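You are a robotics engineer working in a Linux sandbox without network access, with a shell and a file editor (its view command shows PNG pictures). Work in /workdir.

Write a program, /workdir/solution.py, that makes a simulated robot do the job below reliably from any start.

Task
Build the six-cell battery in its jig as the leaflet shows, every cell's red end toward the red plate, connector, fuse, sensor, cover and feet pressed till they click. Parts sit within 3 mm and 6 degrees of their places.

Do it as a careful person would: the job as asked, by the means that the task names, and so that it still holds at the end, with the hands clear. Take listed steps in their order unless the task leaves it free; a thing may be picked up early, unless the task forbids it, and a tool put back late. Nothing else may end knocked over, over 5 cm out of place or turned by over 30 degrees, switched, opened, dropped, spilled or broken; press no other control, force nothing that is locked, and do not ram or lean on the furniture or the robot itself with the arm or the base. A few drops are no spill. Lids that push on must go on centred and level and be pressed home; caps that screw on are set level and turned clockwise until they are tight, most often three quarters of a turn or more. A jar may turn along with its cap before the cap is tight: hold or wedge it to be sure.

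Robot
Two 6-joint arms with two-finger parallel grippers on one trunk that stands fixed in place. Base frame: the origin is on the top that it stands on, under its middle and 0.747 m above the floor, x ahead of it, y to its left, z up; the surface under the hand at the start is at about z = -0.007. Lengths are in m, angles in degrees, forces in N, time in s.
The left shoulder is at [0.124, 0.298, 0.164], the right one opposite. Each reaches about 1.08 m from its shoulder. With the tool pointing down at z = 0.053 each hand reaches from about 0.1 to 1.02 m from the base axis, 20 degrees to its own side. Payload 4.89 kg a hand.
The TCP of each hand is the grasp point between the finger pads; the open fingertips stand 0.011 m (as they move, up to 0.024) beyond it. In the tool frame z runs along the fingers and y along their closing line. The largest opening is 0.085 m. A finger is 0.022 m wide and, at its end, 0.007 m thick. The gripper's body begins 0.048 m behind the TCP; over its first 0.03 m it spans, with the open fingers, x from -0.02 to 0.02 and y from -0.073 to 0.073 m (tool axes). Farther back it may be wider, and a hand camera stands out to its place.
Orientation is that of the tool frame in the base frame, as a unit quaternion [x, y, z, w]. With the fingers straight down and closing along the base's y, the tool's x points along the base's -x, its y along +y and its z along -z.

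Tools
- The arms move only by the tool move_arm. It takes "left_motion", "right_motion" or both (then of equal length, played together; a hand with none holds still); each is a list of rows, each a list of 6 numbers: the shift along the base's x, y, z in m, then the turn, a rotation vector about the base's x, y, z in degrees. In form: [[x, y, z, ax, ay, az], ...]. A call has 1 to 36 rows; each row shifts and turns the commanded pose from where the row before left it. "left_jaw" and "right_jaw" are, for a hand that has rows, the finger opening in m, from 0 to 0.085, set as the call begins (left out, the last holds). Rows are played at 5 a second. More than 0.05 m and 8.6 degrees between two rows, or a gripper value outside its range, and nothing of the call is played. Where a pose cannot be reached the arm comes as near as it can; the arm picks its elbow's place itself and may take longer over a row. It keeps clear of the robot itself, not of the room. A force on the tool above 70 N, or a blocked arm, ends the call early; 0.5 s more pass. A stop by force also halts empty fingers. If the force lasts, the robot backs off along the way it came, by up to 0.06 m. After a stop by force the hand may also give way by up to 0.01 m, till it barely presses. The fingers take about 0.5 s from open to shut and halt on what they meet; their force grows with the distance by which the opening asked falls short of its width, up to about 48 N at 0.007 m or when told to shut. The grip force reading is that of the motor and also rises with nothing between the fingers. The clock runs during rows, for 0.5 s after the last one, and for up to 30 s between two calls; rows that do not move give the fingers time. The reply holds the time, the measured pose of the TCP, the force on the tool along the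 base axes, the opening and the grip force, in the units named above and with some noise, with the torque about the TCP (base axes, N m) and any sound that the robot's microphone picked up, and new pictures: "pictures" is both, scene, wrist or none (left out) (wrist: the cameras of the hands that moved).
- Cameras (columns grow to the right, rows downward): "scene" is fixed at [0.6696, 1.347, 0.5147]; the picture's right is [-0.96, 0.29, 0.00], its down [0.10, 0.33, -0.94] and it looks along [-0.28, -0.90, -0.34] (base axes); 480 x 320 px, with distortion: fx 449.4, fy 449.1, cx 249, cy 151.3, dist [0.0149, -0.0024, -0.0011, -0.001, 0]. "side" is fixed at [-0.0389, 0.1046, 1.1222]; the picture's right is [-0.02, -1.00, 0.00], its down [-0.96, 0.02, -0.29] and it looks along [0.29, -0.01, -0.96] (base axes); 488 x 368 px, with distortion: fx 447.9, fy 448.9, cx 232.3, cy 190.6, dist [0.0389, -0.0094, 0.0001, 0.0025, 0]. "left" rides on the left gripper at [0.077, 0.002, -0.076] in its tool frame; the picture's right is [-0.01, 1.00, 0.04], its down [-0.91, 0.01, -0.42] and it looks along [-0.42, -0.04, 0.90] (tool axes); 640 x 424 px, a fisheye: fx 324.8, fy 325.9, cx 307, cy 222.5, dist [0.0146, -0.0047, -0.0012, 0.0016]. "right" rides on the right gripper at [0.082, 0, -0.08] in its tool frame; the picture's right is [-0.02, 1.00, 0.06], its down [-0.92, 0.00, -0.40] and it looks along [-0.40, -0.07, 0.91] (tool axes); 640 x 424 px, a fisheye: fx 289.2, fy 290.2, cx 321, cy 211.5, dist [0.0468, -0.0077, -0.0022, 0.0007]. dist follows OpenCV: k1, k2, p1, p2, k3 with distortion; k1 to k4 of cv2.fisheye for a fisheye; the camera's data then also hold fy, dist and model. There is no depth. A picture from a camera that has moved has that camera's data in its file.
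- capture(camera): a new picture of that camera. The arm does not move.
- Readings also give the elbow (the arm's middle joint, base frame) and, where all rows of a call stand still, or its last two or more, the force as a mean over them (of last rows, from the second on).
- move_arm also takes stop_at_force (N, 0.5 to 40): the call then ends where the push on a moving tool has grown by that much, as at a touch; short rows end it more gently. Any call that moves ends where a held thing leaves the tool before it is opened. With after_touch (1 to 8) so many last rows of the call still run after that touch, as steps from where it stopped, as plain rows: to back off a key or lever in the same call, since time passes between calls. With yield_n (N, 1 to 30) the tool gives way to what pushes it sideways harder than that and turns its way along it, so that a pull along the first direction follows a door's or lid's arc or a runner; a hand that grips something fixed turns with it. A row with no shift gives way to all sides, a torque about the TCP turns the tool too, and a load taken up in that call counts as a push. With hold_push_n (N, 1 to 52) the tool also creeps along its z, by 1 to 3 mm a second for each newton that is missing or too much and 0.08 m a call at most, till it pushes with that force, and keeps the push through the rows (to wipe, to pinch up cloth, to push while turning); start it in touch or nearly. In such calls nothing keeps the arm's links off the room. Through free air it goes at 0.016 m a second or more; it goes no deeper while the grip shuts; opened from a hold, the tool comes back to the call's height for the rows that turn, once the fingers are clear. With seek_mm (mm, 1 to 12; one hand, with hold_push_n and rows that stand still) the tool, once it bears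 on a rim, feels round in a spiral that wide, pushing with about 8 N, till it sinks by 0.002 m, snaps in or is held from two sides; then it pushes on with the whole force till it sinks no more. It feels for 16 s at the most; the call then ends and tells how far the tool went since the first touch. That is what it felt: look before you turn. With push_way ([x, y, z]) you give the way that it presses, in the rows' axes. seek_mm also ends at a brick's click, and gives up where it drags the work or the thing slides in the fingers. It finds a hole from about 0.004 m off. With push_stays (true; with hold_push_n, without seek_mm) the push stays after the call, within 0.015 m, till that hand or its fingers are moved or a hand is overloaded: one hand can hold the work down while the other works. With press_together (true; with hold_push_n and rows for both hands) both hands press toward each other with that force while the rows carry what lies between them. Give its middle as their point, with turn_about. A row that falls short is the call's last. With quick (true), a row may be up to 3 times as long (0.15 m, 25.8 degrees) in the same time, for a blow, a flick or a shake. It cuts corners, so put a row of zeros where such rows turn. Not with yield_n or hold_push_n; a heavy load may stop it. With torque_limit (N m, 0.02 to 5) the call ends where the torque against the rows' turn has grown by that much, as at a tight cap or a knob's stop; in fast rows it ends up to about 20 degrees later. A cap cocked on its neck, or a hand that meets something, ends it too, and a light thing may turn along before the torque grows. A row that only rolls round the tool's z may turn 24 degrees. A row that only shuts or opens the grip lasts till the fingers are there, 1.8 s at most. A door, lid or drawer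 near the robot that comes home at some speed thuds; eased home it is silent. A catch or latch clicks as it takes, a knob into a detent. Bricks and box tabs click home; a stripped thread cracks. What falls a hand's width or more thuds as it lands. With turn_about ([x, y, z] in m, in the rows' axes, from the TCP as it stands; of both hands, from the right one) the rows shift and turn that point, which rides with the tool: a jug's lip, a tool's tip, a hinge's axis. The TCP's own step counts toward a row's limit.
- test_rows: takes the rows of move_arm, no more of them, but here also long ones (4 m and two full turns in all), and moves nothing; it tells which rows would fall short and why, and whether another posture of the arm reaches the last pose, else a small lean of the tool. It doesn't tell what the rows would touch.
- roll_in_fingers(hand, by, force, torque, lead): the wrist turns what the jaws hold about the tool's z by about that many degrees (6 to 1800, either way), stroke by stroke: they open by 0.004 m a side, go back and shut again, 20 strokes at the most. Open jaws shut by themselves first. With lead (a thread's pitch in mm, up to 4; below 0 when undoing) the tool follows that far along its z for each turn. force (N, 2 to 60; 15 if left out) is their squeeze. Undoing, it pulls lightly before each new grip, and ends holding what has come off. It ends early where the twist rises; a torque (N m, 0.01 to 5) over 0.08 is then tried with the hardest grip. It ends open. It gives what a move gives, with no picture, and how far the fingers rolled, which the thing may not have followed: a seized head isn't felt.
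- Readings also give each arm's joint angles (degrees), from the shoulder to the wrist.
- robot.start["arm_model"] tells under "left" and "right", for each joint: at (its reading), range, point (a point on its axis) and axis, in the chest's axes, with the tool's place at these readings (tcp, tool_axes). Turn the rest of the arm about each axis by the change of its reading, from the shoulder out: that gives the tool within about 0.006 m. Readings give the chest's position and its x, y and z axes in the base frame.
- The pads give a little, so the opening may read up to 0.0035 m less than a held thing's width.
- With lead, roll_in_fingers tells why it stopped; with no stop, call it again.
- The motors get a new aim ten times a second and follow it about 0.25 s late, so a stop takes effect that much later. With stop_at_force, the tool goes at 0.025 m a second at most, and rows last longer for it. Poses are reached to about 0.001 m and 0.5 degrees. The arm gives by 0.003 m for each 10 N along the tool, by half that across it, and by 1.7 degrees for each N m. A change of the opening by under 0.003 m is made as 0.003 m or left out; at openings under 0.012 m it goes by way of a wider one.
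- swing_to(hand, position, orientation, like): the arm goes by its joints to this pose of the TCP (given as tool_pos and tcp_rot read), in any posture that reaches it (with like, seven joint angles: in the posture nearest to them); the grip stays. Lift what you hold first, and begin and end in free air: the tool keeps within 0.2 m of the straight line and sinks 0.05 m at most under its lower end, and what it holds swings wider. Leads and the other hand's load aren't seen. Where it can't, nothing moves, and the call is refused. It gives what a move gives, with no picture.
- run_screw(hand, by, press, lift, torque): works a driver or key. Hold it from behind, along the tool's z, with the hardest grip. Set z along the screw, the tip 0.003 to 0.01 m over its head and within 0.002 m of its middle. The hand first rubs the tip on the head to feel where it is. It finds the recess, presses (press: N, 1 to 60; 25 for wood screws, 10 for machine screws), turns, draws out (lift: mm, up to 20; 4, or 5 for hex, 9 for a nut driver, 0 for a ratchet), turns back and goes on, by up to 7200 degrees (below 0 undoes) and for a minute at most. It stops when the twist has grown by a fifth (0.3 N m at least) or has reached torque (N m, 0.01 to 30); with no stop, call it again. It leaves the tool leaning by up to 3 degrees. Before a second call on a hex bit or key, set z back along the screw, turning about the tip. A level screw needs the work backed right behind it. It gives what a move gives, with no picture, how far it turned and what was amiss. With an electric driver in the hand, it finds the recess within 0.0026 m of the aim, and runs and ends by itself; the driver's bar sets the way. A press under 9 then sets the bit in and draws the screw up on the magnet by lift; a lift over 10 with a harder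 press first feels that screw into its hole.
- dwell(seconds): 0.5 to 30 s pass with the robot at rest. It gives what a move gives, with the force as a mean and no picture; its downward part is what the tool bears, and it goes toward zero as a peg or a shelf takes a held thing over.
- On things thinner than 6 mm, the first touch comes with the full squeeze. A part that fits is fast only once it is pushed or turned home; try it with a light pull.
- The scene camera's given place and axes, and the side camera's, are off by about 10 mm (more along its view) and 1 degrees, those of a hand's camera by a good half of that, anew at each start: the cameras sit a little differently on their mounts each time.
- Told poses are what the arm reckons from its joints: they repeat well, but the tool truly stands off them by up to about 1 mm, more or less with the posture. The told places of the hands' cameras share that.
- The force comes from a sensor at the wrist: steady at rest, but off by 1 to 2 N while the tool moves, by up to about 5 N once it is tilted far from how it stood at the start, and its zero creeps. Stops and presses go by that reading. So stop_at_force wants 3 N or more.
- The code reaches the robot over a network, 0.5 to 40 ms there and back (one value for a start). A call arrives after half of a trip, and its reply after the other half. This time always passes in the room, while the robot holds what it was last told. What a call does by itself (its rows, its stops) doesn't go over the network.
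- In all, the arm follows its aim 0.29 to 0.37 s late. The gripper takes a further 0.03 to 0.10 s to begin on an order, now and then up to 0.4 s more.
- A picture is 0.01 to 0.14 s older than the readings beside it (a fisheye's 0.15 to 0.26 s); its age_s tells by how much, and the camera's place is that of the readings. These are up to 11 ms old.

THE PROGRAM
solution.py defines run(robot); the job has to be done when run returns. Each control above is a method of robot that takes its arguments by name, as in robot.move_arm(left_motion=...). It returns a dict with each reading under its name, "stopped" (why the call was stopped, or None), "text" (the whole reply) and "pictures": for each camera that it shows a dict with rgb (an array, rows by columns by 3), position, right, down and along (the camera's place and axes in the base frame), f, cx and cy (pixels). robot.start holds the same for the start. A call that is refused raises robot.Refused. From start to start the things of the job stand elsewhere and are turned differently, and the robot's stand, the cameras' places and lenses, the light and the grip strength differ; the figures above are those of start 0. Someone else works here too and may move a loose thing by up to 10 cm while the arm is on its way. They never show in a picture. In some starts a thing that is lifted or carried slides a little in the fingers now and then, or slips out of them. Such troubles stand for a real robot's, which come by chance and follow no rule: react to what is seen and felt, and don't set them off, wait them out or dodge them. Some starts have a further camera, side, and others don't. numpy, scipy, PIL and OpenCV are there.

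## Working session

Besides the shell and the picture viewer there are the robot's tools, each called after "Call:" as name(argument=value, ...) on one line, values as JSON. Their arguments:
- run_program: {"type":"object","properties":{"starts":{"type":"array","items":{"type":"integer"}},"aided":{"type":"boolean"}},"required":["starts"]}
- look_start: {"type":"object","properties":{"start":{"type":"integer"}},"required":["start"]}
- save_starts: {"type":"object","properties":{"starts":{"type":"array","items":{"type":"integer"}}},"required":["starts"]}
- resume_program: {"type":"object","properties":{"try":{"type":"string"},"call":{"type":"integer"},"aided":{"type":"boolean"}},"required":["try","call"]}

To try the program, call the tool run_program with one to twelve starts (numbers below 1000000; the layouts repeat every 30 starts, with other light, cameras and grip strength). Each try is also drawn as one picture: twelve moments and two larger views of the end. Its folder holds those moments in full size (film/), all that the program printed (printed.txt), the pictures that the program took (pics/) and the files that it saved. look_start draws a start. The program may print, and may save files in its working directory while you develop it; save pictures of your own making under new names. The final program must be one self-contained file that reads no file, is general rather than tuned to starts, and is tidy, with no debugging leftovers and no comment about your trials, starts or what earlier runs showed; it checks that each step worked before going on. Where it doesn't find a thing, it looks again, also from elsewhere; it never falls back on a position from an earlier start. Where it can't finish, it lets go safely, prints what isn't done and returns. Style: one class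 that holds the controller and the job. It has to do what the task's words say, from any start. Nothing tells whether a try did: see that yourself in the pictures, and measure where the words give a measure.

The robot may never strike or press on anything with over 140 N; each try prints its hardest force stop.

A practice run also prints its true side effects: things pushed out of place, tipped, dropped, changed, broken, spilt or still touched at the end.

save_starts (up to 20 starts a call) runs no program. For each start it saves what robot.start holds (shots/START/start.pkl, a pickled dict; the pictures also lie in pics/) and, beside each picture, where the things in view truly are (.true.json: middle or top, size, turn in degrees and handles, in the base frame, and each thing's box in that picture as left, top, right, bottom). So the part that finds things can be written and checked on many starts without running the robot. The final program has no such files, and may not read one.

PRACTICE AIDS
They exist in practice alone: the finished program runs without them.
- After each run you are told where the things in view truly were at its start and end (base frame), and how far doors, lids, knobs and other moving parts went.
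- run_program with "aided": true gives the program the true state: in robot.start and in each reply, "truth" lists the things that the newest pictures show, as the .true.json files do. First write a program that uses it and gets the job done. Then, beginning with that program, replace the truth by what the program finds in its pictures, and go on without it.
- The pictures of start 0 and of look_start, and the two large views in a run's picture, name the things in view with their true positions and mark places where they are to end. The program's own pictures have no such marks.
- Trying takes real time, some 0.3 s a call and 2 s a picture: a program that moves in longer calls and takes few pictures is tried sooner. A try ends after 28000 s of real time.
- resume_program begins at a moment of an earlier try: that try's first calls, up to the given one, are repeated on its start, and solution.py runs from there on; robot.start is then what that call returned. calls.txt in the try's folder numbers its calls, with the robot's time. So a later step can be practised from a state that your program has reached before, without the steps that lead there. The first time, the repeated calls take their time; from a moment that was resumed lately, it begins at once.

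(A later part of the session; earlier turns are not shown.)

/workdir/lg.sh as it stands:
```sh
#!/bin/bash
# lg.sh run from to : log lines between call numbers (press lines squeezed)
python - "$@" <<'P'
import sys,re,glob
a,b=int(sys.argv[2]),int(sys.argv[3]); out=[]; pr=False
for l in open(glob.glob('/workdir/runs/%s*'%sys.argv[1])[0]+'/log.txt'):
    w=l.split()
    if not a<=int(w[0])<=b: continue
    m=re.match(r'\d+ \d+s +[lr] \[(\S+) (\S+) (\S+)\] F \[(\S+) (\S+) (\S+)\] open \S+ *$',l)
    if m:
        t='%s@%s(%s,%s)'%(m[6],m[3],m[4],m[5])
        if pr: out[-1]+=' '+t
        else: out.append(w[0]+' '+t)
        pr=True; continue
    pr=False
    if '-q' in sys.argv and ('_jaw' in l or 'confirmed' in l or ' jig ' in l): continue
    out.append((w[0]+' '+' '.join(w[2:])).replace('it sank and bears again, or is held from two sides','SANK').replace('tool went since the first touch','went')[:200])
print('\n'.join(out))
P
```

```bash
cd /workdir && cat src/i_job.py
```

```text
    # ------------------------------------------------------------ handling

    def pick(self, plan):
        """Takes hold of a part as planned."""
        part, hand = plan.part, plan.hand
        hover = self.hovering(part.frame @ plan.grasp, 0.015)
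        wide = self.best_room(hand, hover[None])[0] > 0.009
        self.confirm(part, self.read(self.picture(hover, hand, WIDEST if wide else plan.opening)))
        relief, grip = widened(self.relief(part), 1), part.frame @ plan.grasp
        spare, spare_open = (headroom(relief, grip, gripper_points(opening)) for opening in (plan.width, plan.opening))
        self.move(hand, jaw=plan.opening, rest=1)
        early = self.move(hand, [shifted(grip, 0.022 * EZ)], rest=2, stop_at_force=LIGHT_PUSH)
        feel = spare_open + 0.002 if min(spare, spare_open) < 0.0018 else 0
        touch = 0.022 if early else self.lower(grip, 0.003, feel)
        if touch is not None:
            if touch > 0.003:
                self.doubts.append((part.frame, part.kind.model.half + 0.04))
                raise RuntimeError(f"a finger landed on something beside the {part.kind.name}")
            part.frame = shifted(part.frame, np.clip(touch + spare_open, -0.002, 0.002) * EZ)
            stretch = (tip_reach(plan.opening) - tip_reach(plan.width)) * grip[2, 2]
            grip = shifted(grip, (touch + stretch + np.clip(spare - 0.0005, 0.0002, 0.0015)) * EZ)
        if feel or touch is not None:
            self.move(hand, [grip])
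        self.move(hand, jaw=plan.width - SQUEEZE, rest=3)
        if not self.holds(plan):
            raise RuntimeError(f"the fingers didn't close on the {part.kind.name}")
        planned = inverse(plan.grasp)
        self.load = altered(plan, held=shifted(planned, (inverse(self.tool(hand)) @ part.frame - planned)[:3, 3] * [1, 0, 1]))

    def sight_load(self, view):
        """Measures how the part sits in the fingers, where it may have slid; most likely that is downward."""
        load, view = self.load, self.read(frame_view(altered(view), self.mount[view.hand], 0))
        if not self.holds(load):
            raise RuntimeError(f"the {load.part.kind.name} has slipped out")
        model = load.part.kind.model
        ends = with_edges(model, np.abs(unit(model.spans) @ load.held[0, :3]) < 0.8)
        view.odd[:], view.sure[:] = np.maximum(view.odd, 0.6), 1
        view = marked(altered(view, rim=self.rim), model, (view.tool @ load.held)[:3, 3], ())
        spread = 1, 0.15, 2, 0.3, min(2, 0.02 / np.abs(load.held[0, :3] * model.half).max()), 0.3

        def fit(shape, start, windows):
            step, support = fit_edges(lambda step: [(view, view.camera, shape, view.tool @ nudged(load.held, start + step), ())], spread, windows)
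            return start + step, support[0]

        starts = [(x, 0, z, 0, 0, 0) for x, z in SLIDES]
        if load.part.kind.name == "board":
            starts += [step_between(load.held, pose(axes=turn(EZ, twist)) @ load.held) for twist in (4, -4)]
        steps, supports = map(np.array, zip(*[fit(model, start, (4, 3, 2, 1.5)) for start in starts]))
        merits = supports + [fit(ends, step, ())[1] for step in steps] + pose_scores(ends, view.tool @ nudged(load.held, steps), [view])[1]
        doubts = np.minimum(0.06 * np.abs(steps[:, 0]), 0.35) + np.maximum(0.02 * steps[:, 2], -0.12 * steps[:, 2]) + 0.1 * np.abs(steps[:, 5])
        load.held = nudged(load.held, steps[np.argmax(merits - doubts)])

    def sight_jig(self, view):
        """Measures the shell's place in the jig; returns the correction for where this arm reckons the jig to be."""
        host = (self.fitted("cover") + self.fitted("shell"))[:1]
        fronts = [(part.kind.model, part.frame) for part in self.fitted()]
        if self.load:
            fronts.append((self.load.part.kind.model, view.tool @ self.load.held))

        def unpack(values):
            return [nudged(self.jig, step) @ inverse(self.jig) for step in (values[:6], np.r_[values[6:8], 0, 0, 0, values[8]])]

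        def scene(values):
            error, slide = unpack(values)
            return [(view, view.camera, self.jig_shape, error @ self.jig, fronts)] + [
                (view, view.camera, part.kind.model, error @ slide @ part.frame, [each for each in fronts if each[1] is not part.frame]) for part in host]

        values, _ = fit_edges(scene, (1, 1, 0.5, 0.15, 0.15, 0.3, 0.3, 0.3, 0.15), (5, 3, 2, 1.5))
        error, slide = unpack(values)
        for part in self.fitted():
            part.frame = slide @ part.frame
        return error

    def set_down(self, goal):
        """Puts the held part down on the bench at a pose."""
        hand, load = self.hand, self.load
        self.sight_load(self.picture(self.hovering(goal @ inverse(load.held), 0.015)))
        hover, touch = self.aim[hand], self.lower(goal @ inverse(load.held), 0.005, 0.004)
        if touch is not None and touch > 0.006:
            self.doubts.append((goal, load.part.kind.model.half + 0.04))
            self.move(hand, [hover])
            raise RuntimeError(f"something lies where the {load.part.kind.name} was to go")
        self.load, load.part.frame, load.part.presses = None, goal, 0
        self.move(hand, jaw=load.width + RELEASE, rest=2)
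        self.move(hand, [self.hovering(self.aim[hand])], load.opening)

    def feel_in(self, place, clear, mouth, beyond):
        """Lowers the held part toward its place, and beside it for as long as it lands on a rim.

        Returns the place over which it has entered, or None.
        """
        hand, touches = self.hand, []
        spots = shifted(place, PECKS @ place[:3, :2].T * (MM, MM, 0))
        for count in range(len(spots) + 1):
            rim = max([0] + [each for each in touches if each < clear + 0.005])
            inside = max(mouth, min(mouth + 0.0015, rim - 0.0007), min(mouth + 0.004, rim - 0.0045))
            last = count == len(spots) or min(touches, default=inside) < inside
            spot = spots[np.argmin(touches + 0.3 * MM * np.linalg.norm(PECKS[:count], axis=1)) if last else count]
            above = shifted(spot, (max([clear] + touches) + 0.003) * EZ)
            self.move(hand, [shifted(self.aim[hand], max((above - self.aim[hand])[2, 3], 0) * EZ), above], rest=1)
            touch = self.lower(spot, clear + MM, beyond, ENTRY_FORCE)
            if touch is None or self.clicked or touch < inside + 0.0007 * last:
                return spot
            if last or count > 3 and min(touches) > clear + 0.005:
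                return None
            touches.append(touch)

    def insert(self):
        """Puts the held part into its seat."""
        load, hand = self.load, self.hand
        kind, relief = load.part.kind, widened(self.relief(load.part), 1)
        entry = -headroom(widened(relief, 4), load.goal, np.vstack([kind.model.corners, kind.model.middles]))
        self.go(hand, self.hovering(load.goal @ inverse(load.held), 0.015))
        self.clicked = False
        for _ in range(2):
            if self.move(hand, [shifted(load.goal @ inverse(load.held), (entry + 0.008) * EZ)], stop_at_force=ENTRY_FORCE):
                self.rise(0.005)
            view = self.picture()
            self.sight_load(view)
            error = self.sight_jig(view)
            load.goal = error @ self.seat_pose(kind, load.seat) @ load.twin
            place = load.goal @ inverse(load.held)
            spare = headroom(relief, inverse(error) @ place, gripper_points(load.width, load.width + RELEASE)) - MM
            drop = max(-spare, 0)
            entered = self.feel_in(shifted(place, drop * EZ), entry - drop, max(kind.catch - drop, 0.0024), np.clip(spare, 0, 0.006))
            if entered is not None:
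                return self.push_home(shifted(entered, -drop * EZ), -spare - MM / 2, error)
            gap = entry + 0.008 - (self.aim[hand] - place)[2, 3]
            self.rise(max(gap, 0.004))
            if gap < 0.003:
                break
        self.doubts.append(self.site)
        raise RuntimeError(f"the {kind.name} didn't go into its seat")

    def push_home(self, place, floor, error):
        """Pushes on the held part, which has entered its seat, lets go of it, and presses it if it hasn't clicked.

        From here on it is never pulled back, as it might take the shell with it.
        """
        load, self.load = self.load, None
        part, kind = load.part, load.part.kind
        part.frame = self.seat_pose(kind, load.seat)
        self.bear_down(place, *((HARDEST_PUSH, max(floor, -0.006)) if kind.catch else (LIGHT_PUSH, max(floor, 0) + MM)))
        self.move(self.hand, jaw=load.width + RELEASE, rest=2)
        self.rise(0.03)
        self.press(part, load.seat, error)

    def press(self, part, seat, error):
        """Feels whether a part is down in its seat, and presses it with the shut fingers till it is or till it clicks."""
        hand, kind = self.hand, part.kind
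        frame, proud = self.seat_pose(kind, seat), 0
        if not (kind.catch and self.clicked):
            tops = self.pressing_poses(hand, part, placed(frame, kind.crown), [heading(self.aim[hand][:3, 1]) - 90])
            if not len(tops):
                raise RuntimeError(f"the {hand} hand can't press the {kind.name}")
            top = error @ tops[0]
            self.move(hand, [shifted(top, 0.024 * EZ)], 0, rest=2)
            proud, part.presses = self.lower(top, 0.009, 0.004), part.presses + 1
            if proud is not None and (-0.0025 if kind.catch else MM) < proud < 0.011:
                proud = self.bear_down(top, *((HARDEST_PUSH, -0.003) if kind.catch else (2 * LIGHT_PUSH, MM)))
            self.rise(0.012)
        silent = kind.catch and not self.clicked
        if proud is not None and abs(proud) < (0.0012 * (part.presses > 1) if silent else 0.0025):
            if silent:
                print(f"The {kind.name} is pressed right down, but no click was heard.")
            part.frame, part.seat = frame, seat
            self.map_battery()
        self.move(hand, [self.hovering(self.aim[hand], 0.015)])
        if part.seat is None:
            self.doubts += [self.site] * bool(part.presses == 2 or proud is None or proud > 0.006)
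            raise RuntimeError(f"the {kind.name} isn't home in its seat")

    def pressing_poses(self, hand, part, spot, headings, leans=(12, 22)):
        """Poses, the most upright first, in which a hand's shut fingers bear on a spot of a part and on nothing else."""
        slants = [(0, 0)] + [lean * np.array(way) for lean in leans for way in ((1, 0), (-1, 0), (0, 1), (0, -1))]
        tools = []
        for (lean, roll), way, shift in itertools.product(slants, headings, (0, 4, -4)):
            axes = turn(EZ, way) @ turn(EY, lean) @ turn(EX, roll) @ DOWN
            corner = np.r_[-np.sign(axes[2, :2].round(2)) * (PAD_WIDTH / 2, PAD_THICKNESS), tip_reach(0)]
            tools.append(pose(spot - axes @ corner + axes[:, 0] * (MM, MM, 0) * shift, axes))
        tools = np.array(tools)
        free = headroom(widened(self.relief(part), 2), tools, gripper_points(0)) > -MM / 2
        return tools[free & (self.ease(hand, tools, 0) > -1)]

    def press_in_place(self, part, seat):
        """Presses home a part that lies in a seat without being held."""
        self.clicked = False
        for hand in (self.hand, OTHER[self.hand]):
            frame = self.seat_pose(part.kind, seat)
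            for top in self.pressing_poses(hand, part, placed(frame, part.kind.crown), heading(frame[:3, 0]) + np.array([0, 180, 90, -90]))[:1]:
                return self.press(part, seat, self.sight_jig(self.picture(self.hovering(top, 0.015), hand, 0.06)))
        raise RuntimeError(f"no hand reaches the {part.kind.name}")

    def drags(self, part):
        """Ways to draw a part along the bench toward more room, as (hand, pose on its top, shift), best first."""
        model, relief = part.kind.model, self.relief(part)
        points = placed(part.frame, np.vstack([model.corners, model.points]))
        pulls = turn(np.outer(range(0, 360, 20), EZ)) @ EX * DRAG
        track = points + (np.linspace(0.2, 1, 9)[:, None] * pulls[:, None])[:, :, None]
        free = (under(-widened(-relief, 1), track) - track[..., 2]).max((1, 2)) < 0.0015
        hemmed = (under(widened(relief, 14), track[:, -1]) > points[:, 2].min() + 0.002).mean(1)
        nearest = np.min([np.linalg.norm((track[:, -1] - foot)[..., :2], axis=-1) for foot in (*BASE.values(), 0)], (0, 2))
        spots = placed(part.frame, np.outer((0, 0.6, -0.6), model.half * EX))
        spots[:, 2] = under(widened(self.relief(), 3), spots)
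        ways = []
        for hand, spot in itertools.product(SIDE, spots):
            tops, whim = self.pressing_poses(hand, part, spot, range(0, 360, 30), (15, 30, 45)), self.chance.normal(0, 0.15)
            for pull, gain in zip(pulls[free], (np.minimum(nearest, 0.25) - 0.02 * hemmed)[free]) if len(tops) else ():
                ease = np.minimum(self.ease(hand, tops, 0), self.ease(hand, shifted(tops, pull), 0))
                merits = 60 * gain + ease - tops[:, 2, 2] + 200 * (spot - spots[0]) @ pull + whim
                able = (ease > -1) & (headroom(relief, shifted(tops, pull), gripper_points(0)) > 0)
                ways += [(merit, hand, top, pull) for merit, top in zip(merits[able], tops[able])]
        return [way[1:] for way in sorted(ways, key=lambda way: -way[0])]

    def drag(self, part):
        """Draws a part that can't be gripped where it lies a little way along, under the shut fingers."""
        for hand, top, pull in self.drags(part)[:1]:
            self.go(hand, self.hovering(top, 0.015), 0)
            self.move(hand, [shifted(top, 0.02 * EZ)], rest=2)
            touch = self.lower(top, 0.006, 0.006)
            if touch is not None:
                self.move(hand, shifted(top, (touch - MM) * EZ + np.outer(np.linspace(0, 1, 12), pull)), stop_at_force=2 * LIGHT_PUSH)
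                part.frame = shifted(part.frame, (self.aim[hand] - top)[:3, 3] * [1, 1, 0])
            return self.move(hand, [shifted(self.aim[hand], 0.015 * EZ), self.hovering(self.aim[hand], 0.015)])
        raise RuntimeError(f"there is no way to take the {part.kind.name}")

    def hand_over(self):
        """Passes the held part to the other hand, which takes it by its faces."""
        give, take = self.load, self.load.taker
        self.sight_load(self.picture(give.goal @ give.grasp))
        grip = shifted(take.grip, (self.tool(give.hand) @ give.held - give.goal)[:3, 3])
        clear = pose(-0.04 * EZ)
        self.go(take.hand, grip @ clear, take.opening)
        if not self.move(take.hand, [grip], stop_at_force=TOUCH_FORCE):
            self.move(take.hand, jaw=0, rest=3)
        passed = self.holds(take) and self.holds(give)
        leaves, self.load = (give, altered(take, held=inverse(take.grasp))) if passed else (take, give)
        self.move(leaves.hand, jaw=leaves.width + 0.014, rest=2)
        self.move(leaves.hand, [self.aim[leaves.hand] @ clear @ clear])
        self.hand = self.load.hand
        if not passed:
            raise RuntimeError(f"the other hand didn't get the {give.part.kind.name}")

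    def let_go(self):
        """Draws the hand up, and puts back what it still holds."""
        with contextlib.suppress(RuntimeError):
            if not self.load:
                self.move(self.hand, jaw=self.opening(self.hand) + 0.006, rest=1)
            self.move(self.hand, [shifted(self.aim[self.hand], 0.015 * EZ), self.hovering(self.aim[self.hand], 0.015)])
        if self.load:
            self.put_back()

    def recover(self, knock):
        """After a failed step, lets go, and looks for the leaflet if it may have been shifted and for what has slipped out."""
        load, tool = self.load, self.aim[self.hand]
        slipped = load and not self.holds(load)
        if slipped:
            self.load, load.part.frame = None, self.settled(load.part.kind.model, tool @ load.held)
        self.let_go()
        self.knocks += knock
        if self.knocks > 2:
            raise RuntimeError("the arms keep running into something")
        with contextlib.suppress(RuntimeError):
            if knock or box_gap(tool[:3, 3], *self.boxes[0]) < 0.06:
                self.draw_up()
                self.find_leaflet()
            if slipped and (load.seat is None or np.linalg.norm((load.part.frame - load.goal)[:2, 3]) > 0.01):
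                self.find_again(load.part, load.part.frame[:3, 3])

    def put_back(self):
        """Puts the held part down where it was taken, else on a free spot, else right below the hand."""
        hand, load = self.hand, self.load
        model, carried = load.part.kind.model, self.aim[hand] @ load.held
        spare = pose(np.array(self.free_spots(load.part, self.relief(load.part))), self.levelled(load.part.kind, carried)[:3, :3])
        for goal in [load.part.frame] * all(part is not load.part for part in self.in_the_way()) + list(self.settled(model, spare)):
            with contextlib.suppress(RuntimeError):
                if self.load and self.holds(load):
                    self.set_down(goal)
        if self.load:
            load.part.frame = self.settled(model, self.aim[hand] @ load.held)
            with contextlib.suppress(RuntimeError):
                self.lower(load.part.frame @ inverse(load.held))
            self.load = None
            with contextlib.suppress(RuntimeError):
                self.move(hand, jaw=load.width + RELEASE, rest=2)
                self.rise(0.05)

    # ------------------------------------------------------------ the job

    def advance(self, part, stages):
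        """Makes one move with a loose part, or with a neighbour that hems it in."""
        kind = part.kind
        self.examine(part)
        seat = self.seat_under(part) if 0 in stages else None
        if seat is not None and not part.presses and not kind.sign:
            return self.press_in_place(part, seat)
        plan = self.plan(part, part.frame, stages)
        if not plan:
            neighbours = without(self.loose_within(part.frame, kind.model.half + 0.025), part)
            if seat is not None:
                return self.press_in_place(part, seat)
            if not neighbours or 0 not in stages:
                self.failed = []
                return self.drag(part)
            return self.advance(neighbours[self.chance.integers(len(neighbours))], (1, 2, 3))
        self.failed.append((plan.hand, part.frame @ plan.grasp))
        self.pick(plan)
        place = plan.goal @ inverse(self.load.held)
        if seat is not None and seat == plan.seat and kind.catch > (part.frame - plan.goal)[2, 3] > -kind.catch:
            self.clicked, self.idle = False, self.force()
            return self.push_home(place, -0.003, pose())
        self.move(self.hand, [shifted(self.aim[self.hand], 0.015 * EZ), self.hovering(self.aim[self.hand], 0.015)])
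        if plan.taker:
            self.hand_over()
        if plan.seat is None:
            self.set_down(plan.goal)
        else:
            self.insert()
        self.failed.pop()

    def loose_within(self, frame, half):
        return [part for part in self.loose() if box_gap(placed(part.frame, part.kind.model.points), frame, half).min() < 0]

    def in_the_way(self):
        """The loose parts that lie where the battery is built, and the large ones that lie on others."""
        return self.loose_within(*self.site) + [part for part in self.loose("shell") + self.loose("cover") if self.beneath(part)]

    def fit(self, name):
        """Fits all parts of a kind, after clearing the jig of others."""
        kind, self.failed = self.kinds[name], []
        for _ in range(20 + 4 * len(kind.seats)):
            if not self.free_seats(kind):
                return
            try:
                while self.doubts:
                    self.check_place(*self.doubts.pop())
                strays = sorted(self.in_the_way(), key=lambda part: (not self.beneath(part), part.kind is kind))
                part = strays[0] if strays else self.fetch(name)
                self.advance(part, range(any(stray.kind is not kind for stray in strays), 4))
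            except self.troubles as trouble:
                print(f"{name}: {trouble}")
                self.recover(isinstance(trouble, InterruptedError))
        if self.free_seats(kind):
            raise RuntimeError(f"the {name} couldn't be fitted")

    def build(self):
        """Does the job step by step, draws the hands away, and tells what is left undone."""
        names = [name for step in STEPS for name in step]
        try:
            self.get_bearings()
            while names:
                self.fit(names[0])
                names.pop(0)
        except self.troubles as trouble:
            print(f"Stopping: {trouble}")
        with contextlib.suppress(*self.troubles):
            self.let_go()
            self.rise(0.08)
        print("Not fitted: " + ", ".join(names) if names else "The battery is built.")


def run(robot):
    BatteryBuilder(robot).build()
```

```bash
cd /workdir && cat src/g_find.py
```

```text
    # ------------------------------------------------------------ finding parts

    def settled(self, model, frames):
        """The poses, raised or lowered till the model touches the bare bench; the very rim of a step doesn't count."""
        points = placed(frames, np.vstack([model.corners, model.points]))
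        return shifted(frames, (under(self.footing, points) - points[..., 2]).max(-1)[..., None] * EZ)

    def beneath(self, part):
        """The loose parts over which a part has come to lie."""
        earlier = itertools.takewhile(lambda other: other is not part, self.parts)
        return [other for other in earlier if other.seat is None
                and overlap(altered(part, frame=shifted(part.frame, (other.frame - part.frame)[2, 3] * EZ)), other, 0.04, -MM)]

    def rest_on(self, props, views):
        """Counts some loose parts as bench for the search that follows; returns the views for it."""
        self.map_battery(props)
        return [discounted(view, props) for view in views]

    def cut_outs(self, kind, spot, views, skip=None):
        """Up to three near views of a spot from different sides, marked for a kind of part."""
        points = np.vstack([spot + CORNERS * kind.model.half.max() * [0.6, 0.6, 0], [spot] * 4])
        rays = np.array([view.camera[:3, 3] - spot for view in views])
        worth = np.array([sample(view.clear, project(view, points)).mean() ** 3 for view in views]) * rays[:, 2] / dot(rays, rays) ** 1.5
        others = [(part.kind.model, part.frame) for part in without(self.parts, skip, *self.fixed) if np.linalg.norm(part.frame[:3, 3] - spot) < 0.3]
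        chosen = []
        while not chosen or len(chosen) < 3 and worth.max() > 0:
            chosen.append(marked(altered(views[worth.argmax()], rim=self.rim), kind.model, spot, others))
            worth *= np.minimum(np.linalg.norm(unit(rays) - unit(rays[worth.argmax()]), axis=1), 0.7)
        return chosen

    def search(self, kind, spot, views):
        """For each way in which a kind of part can rest, its likeliest rough poses near a spot."""
        model, size = kind.model, kind.model.half.max()
        slope = min(50 * np.ptp(under(self.ground, spot + lattice((-size, size), (-size, size), 0, size / 6))) / size, 50) * (size < 0.06)

        def frames(values, rest):
            axes = turn(values[:, 2:3] * EZ) @ turn(values[:, 3:] @ [EX, EY]) @ rest
            return self.settled(model, pose(spot + values[:, :2] @ [EX, EY], axes))

        found = []
        for rest in kind.rests:
            half, stride = np.abs(rest) @ model.half, 0.002 + size / 12
            values = self.chance.uniform(-1, 1, (int((100 + 6000 * size) * (1 + slope / 30)), 5)) * np.r_[0.8 * half[:2], 180, slope, slope]
            values[:int(100 + 6000 * size), 3:] = 0
            values[:, :2] = (turn(values[:, 2:3] * EZ)[:, :2, :2] @ values[:, :2, None])[..., 0]
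            noise = np.r_[stride, stride, 75 * stride / size, np.minimum(0.14 / half[1::-1], 5) + slope / 8]
            for step in np.geomspace(1, 0.0004 / stride, int(6 + 110 * size)):
                trials = frames(values, rest)
                merit, share = pose_scores(model, trials, views)
                if step < 0.7 and share.max() < 0:
                    break
                merit -= np.abs(merit).max() * 0.015 * trials[:, 2, 3] / MM
                best = values[np.argsort(-merit)[:int(4 + 12 * step)]]
                change = self.chance.normal(0, step * noise, (80, 5)) * (self.chance.random((80, 5)) < 0.7)
                change[::5, 2] += 180
                values = np.vstack([best, self.chance.choice(best, 80) + change])
            found += [frames(values[:1], rest)[0] @ pose(axes=flip) for flip in kind.flips if (rest @ flip - rest)[2, 2] > -0.7]
        return found

    def levelled(self, kind, frame):
        """The nearest pose in which a part rests without leaning."""
        ups = np.array([(rest @ flip @ twin)[2] for rest in kind.rests for flip in kind.flips for twin in kind.twins])
        up = frame[:3, :3] @ ups[np.argmax(ups @ frame[2, :3])]
        return self.settled(kind.model, nudged(frame, np.r_[0, 0, 0, unit(np.cross(up, EZ)) * np.degrees(np.arccos(min(up[2], 1)))]))

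    def identify(self, kind, guesses, views, hops=0):
        """The part at the best of some poses once they are fitted; hops are further guesses made round the best."""
        model, found = kind.model, []
        jumps = np.r_[np.minimum(1 + 0.1 * model.half / MM, 7), np.minimum(0.15 / model.half[[1, 0, 0]], 8)]
        for guess in list(guesses) + [None] * hops:
            if guess is None:
                guess = found[0].frame @ nudged(pose(), self.chance.normal(0, jumps) * (self.chance.random(6) < (0.8, 0.4, 0.4, 0.4, 0.3, 0.3)))
            free = self.refine(model, guess, views)
            level = self.refine(model, self.levelled(kind, free[0]), views, SLIDING)
            flat = np.ptp(under(self.ground, placed(level[0], model.points))) < MM
            fits = [(*level, 1), (*free, 0.5 if flat else 0.75)]
            if not flat:
                fits.append((*self.refine(model, self.settled(model, free[0]), views, SLIDING), 0.92))
            for (frame, support, odds), evidence, share in zip(fits, *pose_scores(model, np.array([fit[0] for fit in fits]), views)):
                found.append(Record(kind=kind, frame=frame, evidence=evidence * support ** 1.5 * odds, trust=share + support - 0.4, seat=None, presses=0))
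            found.sort(key=lambda part: -part.evidence)
        return found[0]

    def refine(self, model, frame, views, spread=(3, 3, 1.5, 4, 4, 5), windows=(5, 3, 2)):
        """The pose with the model's edges drawn onto those of the views, and how well they agree."""
        blockers = [(part.kind.model, part.frame) for part in self.fixed if box_gap(frame[:3, 3], part.frame, part.kind.model.half) < 0.02]
        step, support = fit_edges(lambda values: [(view, view.camera, model, nudged(frame, values), blockers) for view in views],
                                  spread, windows)
        return nudged(frame, step), support.mean()

    def sightings(self, kind, views, count):
        """Searches the spots where the views show a kind's colour; the likeliest come first."""
        def hint(view):
            like = np.maximum(likeness(kind.colour, view.shades), likeness(kind.colour, view.shades, SIDE_LIGHT))
            return like * np.maximum(view.odd, 0.7 * dot(view.grain, view.grain) * view.sure * view.bench)

        chart, spots = self.top_view(views, hint, self.level + 0.01)
        taken = np.full(MAP_SHAPE, -1, np.float32)
        for part in without(self.parts, *self.fixed):
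            stamp(taken, part.kind.model, part.frame)
        chart[widened(taken[::2, ::2], 4) > -1] = 0
        size = kind.model.half.max()
        chart = cv2.GaussianBlur(chart, (0, 0), min(size / (5 * MM), 5))
        peaks = np.flatnonzero((chart == widened(chart, int(6 + 150 * size))) & (chart > 0.06 * chart.max() + 0.005))
        peaks = peaks[np.argsort(-chart.flat[peaks])[:count]]
        for spot in spots.reshape(-1, 3)[peaks]:
            near = self.cut_outs(kind, spot, views)
            part = self.identify(kind, self.search(kind, spot, near), near)
            part.trust -= 0.15 * sum(name == kind.name and np.linalg.norm(part.frame[:3, 3] - place) < 0.015 for name, place in self.dismissed)
            part.trust -= 0.3 * sum(any(overlap(part, other, share, 0) for other in self.loose()) for share in (0.05, 0.4))
            yield part

    def missing(self, name):
        return max(len(self.kinds[name].seats) - sum(part.kind.name == name for part in self.parts), 0)

    def take_stock(self, views, faintest=0.27):
        """Adds the missing parts that the views show; where kinds compete for a spot the better fit wins."""
        large, bright = ("cover", "shell"), ("plus plate", "fuse", "sensor")
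        for names, least, heaped in ((large, 0.3, False), (large, 0.3, True), (("cell",), 0.4, False), (bright, 0.45, False),
                                     (self.kinds, 0.5, False), (self.kinds, 0.5, True), (self.kinds, faintest, False)):
            shown = self.rest_on(self.loose() * heaped, views)
            found = [part for name in names if self.missing(name)
                     for part in self.sightings(self.kinds[name], shown, self.missing(name) + (16 if least == faintest else 6))
                     if part.trust > min(least, 0.27)]
            rivals = []
            for part in sorted(found, key=lambda part: -part.evidence):
                group = next((group for group in rivals if overlap(part, group[0])), None)
                if group:
                    group.append(part)
                else:
                    rivals.append([part])
            wanted = [name for name in names for _ in range(self.missing(name))]
            picks = [[next((part for part in group if part.kind.name == name), None) for group in rivals] for name in wanted]
            merits = np.array([[part.trust * max(part.evidence, 1) / max(group[0].evidence, 1) if part else 0
                                for part, group in zip(row, rivals)] for row in picks], ndmin=2)
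            self.parts += [picks[row][column] for row, column in zip(*linear_sum_assignment(-merits)) if merits[row, column] > least]

    def look_round(self, spot):
        """Adds the missing parts that two wide views of a spot show."""
        first = self.look(spot, None, 12, 0.29)
        second = self.look(spot, heading(spot - first.camera[:3, 3]) + 70, 22, 0.29)
        self.take_stock([self.read(first), self.read(second)], 0.4)

    def find_again(self, part, spot):
        """Forgets where a part was, and looks for it round a spot."""
        self.parts = without(self.parts, part)
        self.look_round(spot)

    def check_place(self, frame, half):
        """Looks for parts that have come to lie within a box; each is taken for the nearest one of its kind."""
        known, self.parts = self.parts, self.fitted()
        try:
            self.look_round(frame[:3, 3])
            seen, strays = self.loose(), self.loose_within(frame, half)
        finally:
            self.parts = known
        for stray in strays:
            alike = sorted(self.loose(stray.kind.name), key=lambda part: np.linalg.norm((part.frame - stray.frame)[:3, 3]))
            if alike and (overlap(stray, alike[0]) or not self.missing(stray.kind.name)):
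                self.parts = without(self.parts, alike[0])
        self.parts = self.parts + strays
        for part in seen:
            if self.missing(part.kind.name) and not any(overlap(part, other, 0.05) for other in self.parts):
                self.parts.append(part)

    def fetch(self, name):
        """The likeliest and nearest loose part of a kind; if none is known, the bench is searched anew, then the trays and the jig."""
        for search in (lambda: self.survey(self.chance.uniform(-3, 15)), self.comb, None):
            if self.loose(name):
                return min(self.loose(name), key=lambda part: np.linalg.norm(part.frame[:3, 3] - BASE[self.hand]) - 3 * min(part.trust, 0.5))
            if search:
                self.take_stock([self.read(view) for view in search()], 0.15)
        raise RuntimeError(f"no {name} was found")

    def comb(self):
        """Close, slanting views of the trays and the jig, on which some parts hardly show."""
        views = []
        for spot in placed(self.jig, COMBED):
            with contextlib.suppress(RuntimeError):
                views.append(self.look(spot, self.chance.uniform(0, 360), 32, 0.2))
        return views

    def recognise(self, kind, part, views):
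        """What close views show of a kind of part at the place of a known one."""
        spot = part.frame[:3, 3]
        views = self.cut_outs(kind, spot, views, part)
        seats = [shifted(self.seat_pose(kind, seat), proud * EZ) for seat in self.free_seats(kind) for proud in (0, 0.004, 0.008)]
        guesses = [frame for frame in [part.frame] + seats if np.linalg.norm(frame[:3, 3] - spot) < 0.03]
        found = self.identify(kind, self.search(kind, spot, views) + guesses, views, 14)
        if kind.sign:
            found.frame = self.right_way_round(kind, found.frame, views)
        if kind.axis is not None:
            rolled = found.frame @ pose(axes=turn(np.outer(range(0, 360, 2), kind.axis)))
            found.frame = rolled[np.argmax(rolled[:, 2, 2] - rolled[:, 2, 0])]
        return found

    def examine(self, part):
        """Pins a loose part down, what it is and which way round it lies, from close views on both its long sides and on an end."""
        kind, spot = part.kind, part.frame[:3, 3]
        side = heading(part.frame[:3, 0 if abs(part.frame[2, 0]) < 0.7 else 2]) + 90 + self.chance.uniform(-15, 15)
        side += 180 * (abs(wrapped(side - heading(self.aim[self.hand][:3, 0]))) > 90)
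        end = 90 * np.sign(wrapped(heading(BASE[self.hand] - spot) - side))
        views = [self.read(self.look(spot, side + way, slant, 0.145 + 0.4 * kind.model.half[0])) for way, slant in ((0, 38), (end, 20), (180, 38))]
        views = self.rest_on(self.beneath(part), views)
        found = self.recognise(kind, part, views)
        if kind.name in LOOK_ALIKES and found.trust < 0.7:
            rivals = [self.recognise(self.kinds[name], part, views) for name in LOOK_ALIKES if name != kind.name and self.free_seats(self.kinds[name])]
            found = max([rival for rival in rivals if rival.trust > 0.35 and rival.evidence > 1.3 * found.evidence] or [found], key=lambda each: each.evidence)
        if found.kind is not kind or found.trust < (0.19 if part.presses or self.seat_under(found) is None else 0.05):
            self.parts += [found] * (found.kind is not kind and not any(overlap(found, other) for other in self.parts if other.kind is found.kind))
            self.find_again(part, spot)
            self.dismissed.append((kind.name, spot))
            raise RuntimeError(f"the {kind.name} wasn't where it had been seen")
        part.frame, part.trust = found.frame, found.trust

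    def right_way_round(self, kind, frame, views):
        """Of the poses with the same outline, the one that puts a part's print where the views show it."""
        def clearness(flip):
            marks = [lettering(kind.sign, flip @ pose(axes=twin), view) for twin in kind.twins for view in views]
            return max([mark for mark in marks if mark is not None] + [0.9] * int(flip[2, 2] < -0.7), default=1 + 0.05 * flip[2, 2])

        best = max(frame @ pose(axes=np.array(kind.flips)), key=clearness)
        return self.identify(kind, [best], views).frame

    def confirm(self, part, view):
        """Corrects a part's pose from the hand that is about to take it."""
        kind, spot = part.kind, part.frame[:3, 3]
        views = self.cut_outs(kind, spot, self.rest_on(self.beneath(part), [view]), part)
        frame, support = self.refine(kind.model, part.frame, views, SLIDING, (6, 4, 3, 2))
        if support + pose_scores(kind.model, frame[None], views)[1][0] < 0.42:
            self.find_again(part, spot)
            raise RuntimeError(f"the {kind.name} has moved")
        part.frame = frame
```

```bash
cd /workdir && cat src/h_plan.py; ./lg.sh 024_start119 85 260 -q | cut -c1-220
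```

```text
    # ------------------------------------------------------------ planning

    def relief(self, skip=None):
        """The heights of the bench and of all parts but one."""
        relief = self.ground.copy()
        for part in self.parts:
            if part is not skip:
                stamp(relief, part.kind.model, part.frame)
        return relief

    def fitted(self, name=None):
        return [part for part in self.parts if name in (part.kind.name, None) and part.seat is not None]

    def loose(self, name=None):
        return [part for part in self.parts if name in (part.kind.name, None) and part.seat is None]

    def free_seats(self, kind):
        return sorted(set(range(len(kind.seats))) - {part.seat for part in self.fitted(kind.name)})

    def seat_pose(self, kind, seat):
        shell = self.fitted("shell")
        return (shell[0].frame if shell else shifted(self.jig, kind.model.half[2] * EZ)) @ kind.seats[seat]

    def seat_under(self, part):
        """The free seat in whose mouth a loose part already stands the right way round, or None."""
        for seat, twin in itertools.product(self.free_seats(part.kind), part.kind.twins):
            miss = step_between(self.seat_pose(part.kind, seat) @ pose(axes=twin), part.frame)
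            if (np.abs(miss) < (2.5, 2.5, 9, 10, 10, 23 if part.kind.name == "foot" else 6)).all():
                return seat
        return None

    def free_spots(self, part, relief):
        """Some places on the bare table, with room round them, that both arms reach with ease."""
        space = cv2.distanceTransform(np.uint8((relief < self.level + MM) & (self.paint == TABLE)), cv2.DIST_L2, 3) * MM
        spots = placed(self.jig, lattice((-0.45, 0.45), (-0.26, 0.3), -JIG_HEIGHT, 0.01))
        reaches = np.array([np.linalg.norm((spots - BASE[hand])[:, :2], axis=1) for hand in SIDE])
        spare = under(space, spots) - part.kind.model.half[0]
        merit = (np.minimum(spare, 0.05) - 0.4 * np.abs(reaches - reaches.clip(0.36, 0.7)).sum(0)
                 - 0.6 * np.maximum(0.2 - np.linalg.norm(spots[:, :2], axis=1), 0) - (spare < 0.008)
                 - 0.8 * np.maximum(0.13 - box_gap(spots + 0.1 * EZ, *self.boxes[0]), 0))
        chosen = []
        while len(chosen) < 5:
            chosen.append(spots[merit.argmax()])
            merit[np.linalg.norm(spots - chosen[-1], axis=1) < 0.07] -= 0.5
        return chosen

    def picks(self, kind, frame, reliefs):
        """The ways to take a part at a pose, as (hand, indices of grasps, their merits, opening)."""
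        grasps = kind.grasps
        tools = frame @ grasps.frames
        for width, slack in itertools.product(np.unique(grasps.widths), (0.012, 0.006)):
            opening = min(width + slack, WIDEST)
            index = np.flatnonzero((grasps.widths == width) & (opening > width + 0.0015) & (tools[:, 2, 2] < STEEPEST) & (np.abs(tools[:, 2, 1]) < 0.5))
            near, wide = (headroom(relief, tools[index], gripper_points(width, opening)) for relief in reliefs)
            merits = (grasps.merits[index] - 1.2 * tools[index, 2, 2] + 60 * np.minimum(near, 0.0025)
                      + 60 * np.clip(wide, -0.004, 0) + 40 * slack)
            index, merits = index[near > 0.6 * MM], merits[near > 0.6 * MM]
            if len(index):
                keys = np.c_[grasps.groups[index], (tools[index, :3, 3] / 0.005).round()]
                _, some, spread = np.unique(keys, return_index=True, return_inverse=True, axis=0)
                for hand in SIDE:
                    ease = self.ease(hand, tools[index[some]], opening)[spread.ravel()]
                    tried = [np.abs((tools[index] - tool) * (1, 1, 1, 10)).max((1, 2)) < 0.2 for who, tool in self.failed if who == hand]
                    able = (ease > -1) & (sum(tried) < 2)
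                    yield hand, index[able], (merits + ease - 0.15 * len(tried) - 0.4 * sum(tried))[able], opening

    def ease(self, hand, tools, opening):
        """How much low tool poses suit an arm; -1 where it can't get there and away again."""
        room = np.minimum(self.best_room(hand, tools, opening=opening, low=True), self.best_room(hand, self.hovering(tools, 0.015), opening=opening))
        reach = np.linalg.norm(tools[:, :3, 3] - BASE[hand], axis=1)
        return np.where(room > 0.002, 25 * np.minimum(room, 0.01) - 0.3 * reach - np.maximum(reach - 0.8, 0) + 0.03 * (hand == self.hand), -1)

    def transfers(self, part, picks, goals, relief, seat):
        """The ways to bring a part to any of some goals, best first."""
        kind, found = part.kind, []
        if seat is None:
            longest_drop, dislikes = 0.005 if abs(goals[0][2, 2]) < 0.5 else 0.3 * MM, (300, 1)
        else:
            longest_drop, dislikes = 0.012 if kind.name == "cell" else 0.003, (70, 6)
        twins = pose(axes=np.array(kind.twins if seat is not None or len(kind.twins) < 3 else [np.eye(3)]))
        for hand, index, merits, opening in picks:
            if not len(index):
                continue
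            width, options = kind.grasps.widths[index[0]], []
            points = gripper_points(width, width + RELEASE)
            for rank, (goal, twin) in enumerate(itertools.product(goals, twins)):
                tools = goal @ twin @ kind.grasps.frames[index]
                able = np.flatnonzero(tools[:, 2, 2] < (STEEPEST if seat is None else -0.9 if kind.model.half[0] < 0.1 else -0.68))
                drops = np.maximum(MM - headroom(relief, tools[able], points), 0)
                total = merits[able] - np.dot(dislikes, (drops, 1 + tools[able, 2, 2])) - 0.3 * rank / len(goals) / len(twins)
                order = np.argsort(-total)
                order = order[drops[order] < longest_drop]
                for best in order[np.unique(kind.grasps.groups[index[able[order]]], return_index=True)[1]]:
                    options.append(Record(part=part, hand=hand, grasp=kind.grasps.frames[index[able[best]]], width=width, opening=opening,
                                          goal=goal @ twin, twin=twin, seat=seat, merit=total[best], taker=None))
            options = sorted(options, key=lambda option: -option.merit)[:400]
            if options:
                ease = self.ease(hand, np.array([option.goal @ option.grasp for option in options]), width + RELEASE)
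                found += [altered(option, merit=option.merit + each) for option, each in zip(options, ease) if each > -1]
        return sorted(found, key=lambda option: -option.merit)

    def plan(self, part, frame, stages=(0, 1, 2, 3)):
        """The next move for a part, or None: to its seat (0), else onto a free spot, upright (1), lying (2) or just as it is (3)."""
        kind, relief = part.kind, self.relief(part)
        reliefs = widened(relief, 2), widened(relief, 5)
        picks = list(self.picks(kind, frame, reliefs))
        for stage in stages:
            if stage == 0 and kind.name == "board" and frame[2, 2] < 0.5:
                options = self.hand_overs(part, frame, relief)
            elif stage == 0:
                seat = self.seat_under(altered(part, frame=frame)) or self.free_seats(kind)[0]
                options = self.transfers(part, picks, [self.seat_pose(kind, seat)], widened(relief, 1), seat)
            else:
                rest = kind.rests[min(stage, len(kind.rests)) - 1] if stage < 3 else self.levelled(kind, frame)[:3, :3]
                goals = [pose(spot, turn(EZ, way) @ rest) for spot in self.free_spots(part, relief) for way in range(0, 360, 30)]
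                options = self.transfers(part, picks, self.settled(kind.model, np.array(goals)), reliefs[1], None)
            for option in options[:60:6]:
                if stage != 2 or self.plan(part, option.goal, (1, 0)):
                    return option
        return None

    def hand_overs(self, part, frame, relief):
        """At most one way to take the lying board by its long edges, near an end, and pass it to the other hand."""
        kind, (length, _, height) = part.kind, part.kind.model.half
        levelling = pose(axes=turn(EX, np.degrees(np.arctan2(frame[2, 2], frame[2, 1]))))
        ends, shares, leans, depths = np.array(list(itertools.product((1, -1), (0.75, 0.55, 0.95), (0, 20, 40), np.arange(1.7, 5, 0.2) * MM))).T
        axes = turn(np.outer(-ends * leans, EZ)) @ turn(EX, 90) @ turn(np.outer(90 - 90 * ends, EZ))
        corners = np.outer(ends * shares * length, EX) - np.outer(depths - np.sin(np.radians(leans)) * PAD_WIDTH / 2, EY)
        edges = Record(frames=pose(corners - tip_reach(2 * height) * axes[:, :, 2], axes), widths=np.full(len(ends), 2 * height),
                       merits=400 * depths - leans / 30 - np.abs(shares - 0.75), groups=ends + leans)
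        gives = [(merit, hand, edges.frames[each], opening)
                 for hand, index, merits, opening in self.picks(altered(kind, grasps=edges), frame @ levelling, (widened(relief, 2), widened(relief, 5)))
                 for each, merit in zip(index, merits)]
        meetings = np.array([pose(spot + 0.085 * EZ, turn(EZ, way) @ turn(EX, roll))
                             for spot in self.free_spots(part, relief) for way in range(0, 360, 15) for roll in (35, 45, 55)])
        for _, hand, grasp, opening in sorted(gives, key=lambda give: -give[0])[:60:4]:
            frames, away = kind.grasps.frames, -np.sign(grasp[0, 3])
            index = np.flatnonzero((frames[:, 2, 2] < -0.99) & (frames[:, 0, 0] * away > 0.9) & ((frames[:, 0, 3] - grasp[0, 3]) * away > 0.046))
            takes = self.transfers(part, [(OTHER[hand], index, kind.grasps.merits[index], 0.022)], [self.seat_pose(kind, 0)], widened(relief, 1), 0)
            if takes:
                tools = {hand: meetings @ grasp, OTHER[hand]: meetings @ takes[0].grasp}
                room = np.min([self.room(each, tools[each] @ pose(back * EZ), tools[OTHER[each]], 0.03) for each in SIDE for back in (-0.03, -0.08)], 0)
                strain = sum(np.abs(arm_state(each, tools[each])[0][:, 2:] - (100, 110, 90, 0)) @ (1, 0.5, 1, 0.3) for each in SIDE)
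                if room.max() > 0.008:
                    meeting = meetings[np.argmin(strain + 1000 * (room < 0.008))]
                    return [Record(part=part, hand=hand, grasp=levelling @ grasp, width=2 * height, opening=opening, seat=0,
                                   goal=meeting @ inverse(levelling), taker=altered(takes[0], grip=meeting @ takes[0].grasp))]
        return []
88 leaflet [70.3 220.7] -1.4 1.056
88 stock cover [487 228] 0.89; shell [322 373] 0.68; cell [158 49] 1.08; cell [399 -159] 1.06; cell [184 -289] 1.04; cell [401 -288] 1.02; cell [375 37] 0.96; cell [79 -97] 0.89; plus [561 363] 0.77; 
94 stock cover [487 229] 1.23; shell [322 374] 0.58; cell [158 49] 1.16; cell [80 -97] 1.07; cell [375 37] 1.02; cell [400 -159] 1.00; cell [401 -288] 0.82; fuse [291 -230] 1.08; senso [258 -208] 1.00
94 == shell [322.5 373.4 10.5] wall 322
103 examined up [0 -0 1] est-true [-0 0.3 0.5] yaw -0 tilt 0
103 plan left seat 0 w 60/72 tilt 0>0 tip [0 0 -5.5] [256.1 48.2 14.5]
114 lower None err [-0.1 -0.3 0.3]
123 load [0.3 -0.1 -0.5 -0 -0 0.1] sup None est-true [2.7 30.3 1] yaw -0 tilt 0
127 lower 3.5 err [1.2 -0.3 3.5]
131 lower 3.4 err [1.1 -0.5 3.4]
135 lower 3.4 err [0.8 -0.7 3.4]
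139 lower 3.3 err [0.6 -0.7 3.3]
143 lower 3.2 err [0.7 -0.6 3.2]
147 lower 3.4 err [0.5 -1 3.4]
151 lower 3.3 err [0.6 -0.2 3.3]
155 lower 3.4 err [0.6 -0.4 3.4]
159 lower 3.2 err [0.8 -0.4 3.2]
163 lower 3.1 err [1.1 -0.5 3.1]
167 lower 2.9 err [0.1 -0.3 2.9]
171 lower 3.4 err [0.3 -0.7 3.4]
175 24@30.7(-5,2)
184 lower 3.7 err [0.8 -0.4 3.7]
188 10@42.5(-0,1) 12@41.3(2,-1) 16@40.4(0,0)
198 == minus plate [-110.6 -3.2 3.5] wall 410
202 test left hand would fall short: row 11 (row 11: the arm would meet the robot's body; short by 0.01 m and 1.0 degrees; no clear posture reaches the last pose from here; it does with the tool turne
221 stock minus [357 159] 0.61 MISSING []
221 !! minus plate: the minus plate wasn't where it had been seen
224 == minus plate [357.2 159.1 -0.4] wall 452
242 stock minus [298 106] 0.66 MISSING []
242 !! minus plate: the minus plate wasn't where it had been seen
245 == minus plate [298.5 106.4 15.4] wall 478
254 examined up [0.1 -0.1 1] est-true [66.8 -139.5 1.8] yaw 29 tilt 0
254 plan left seat 0 w 5/17 tilt 6>0 tip [10 0 5.8] [262.8 158.2 16.1]
```

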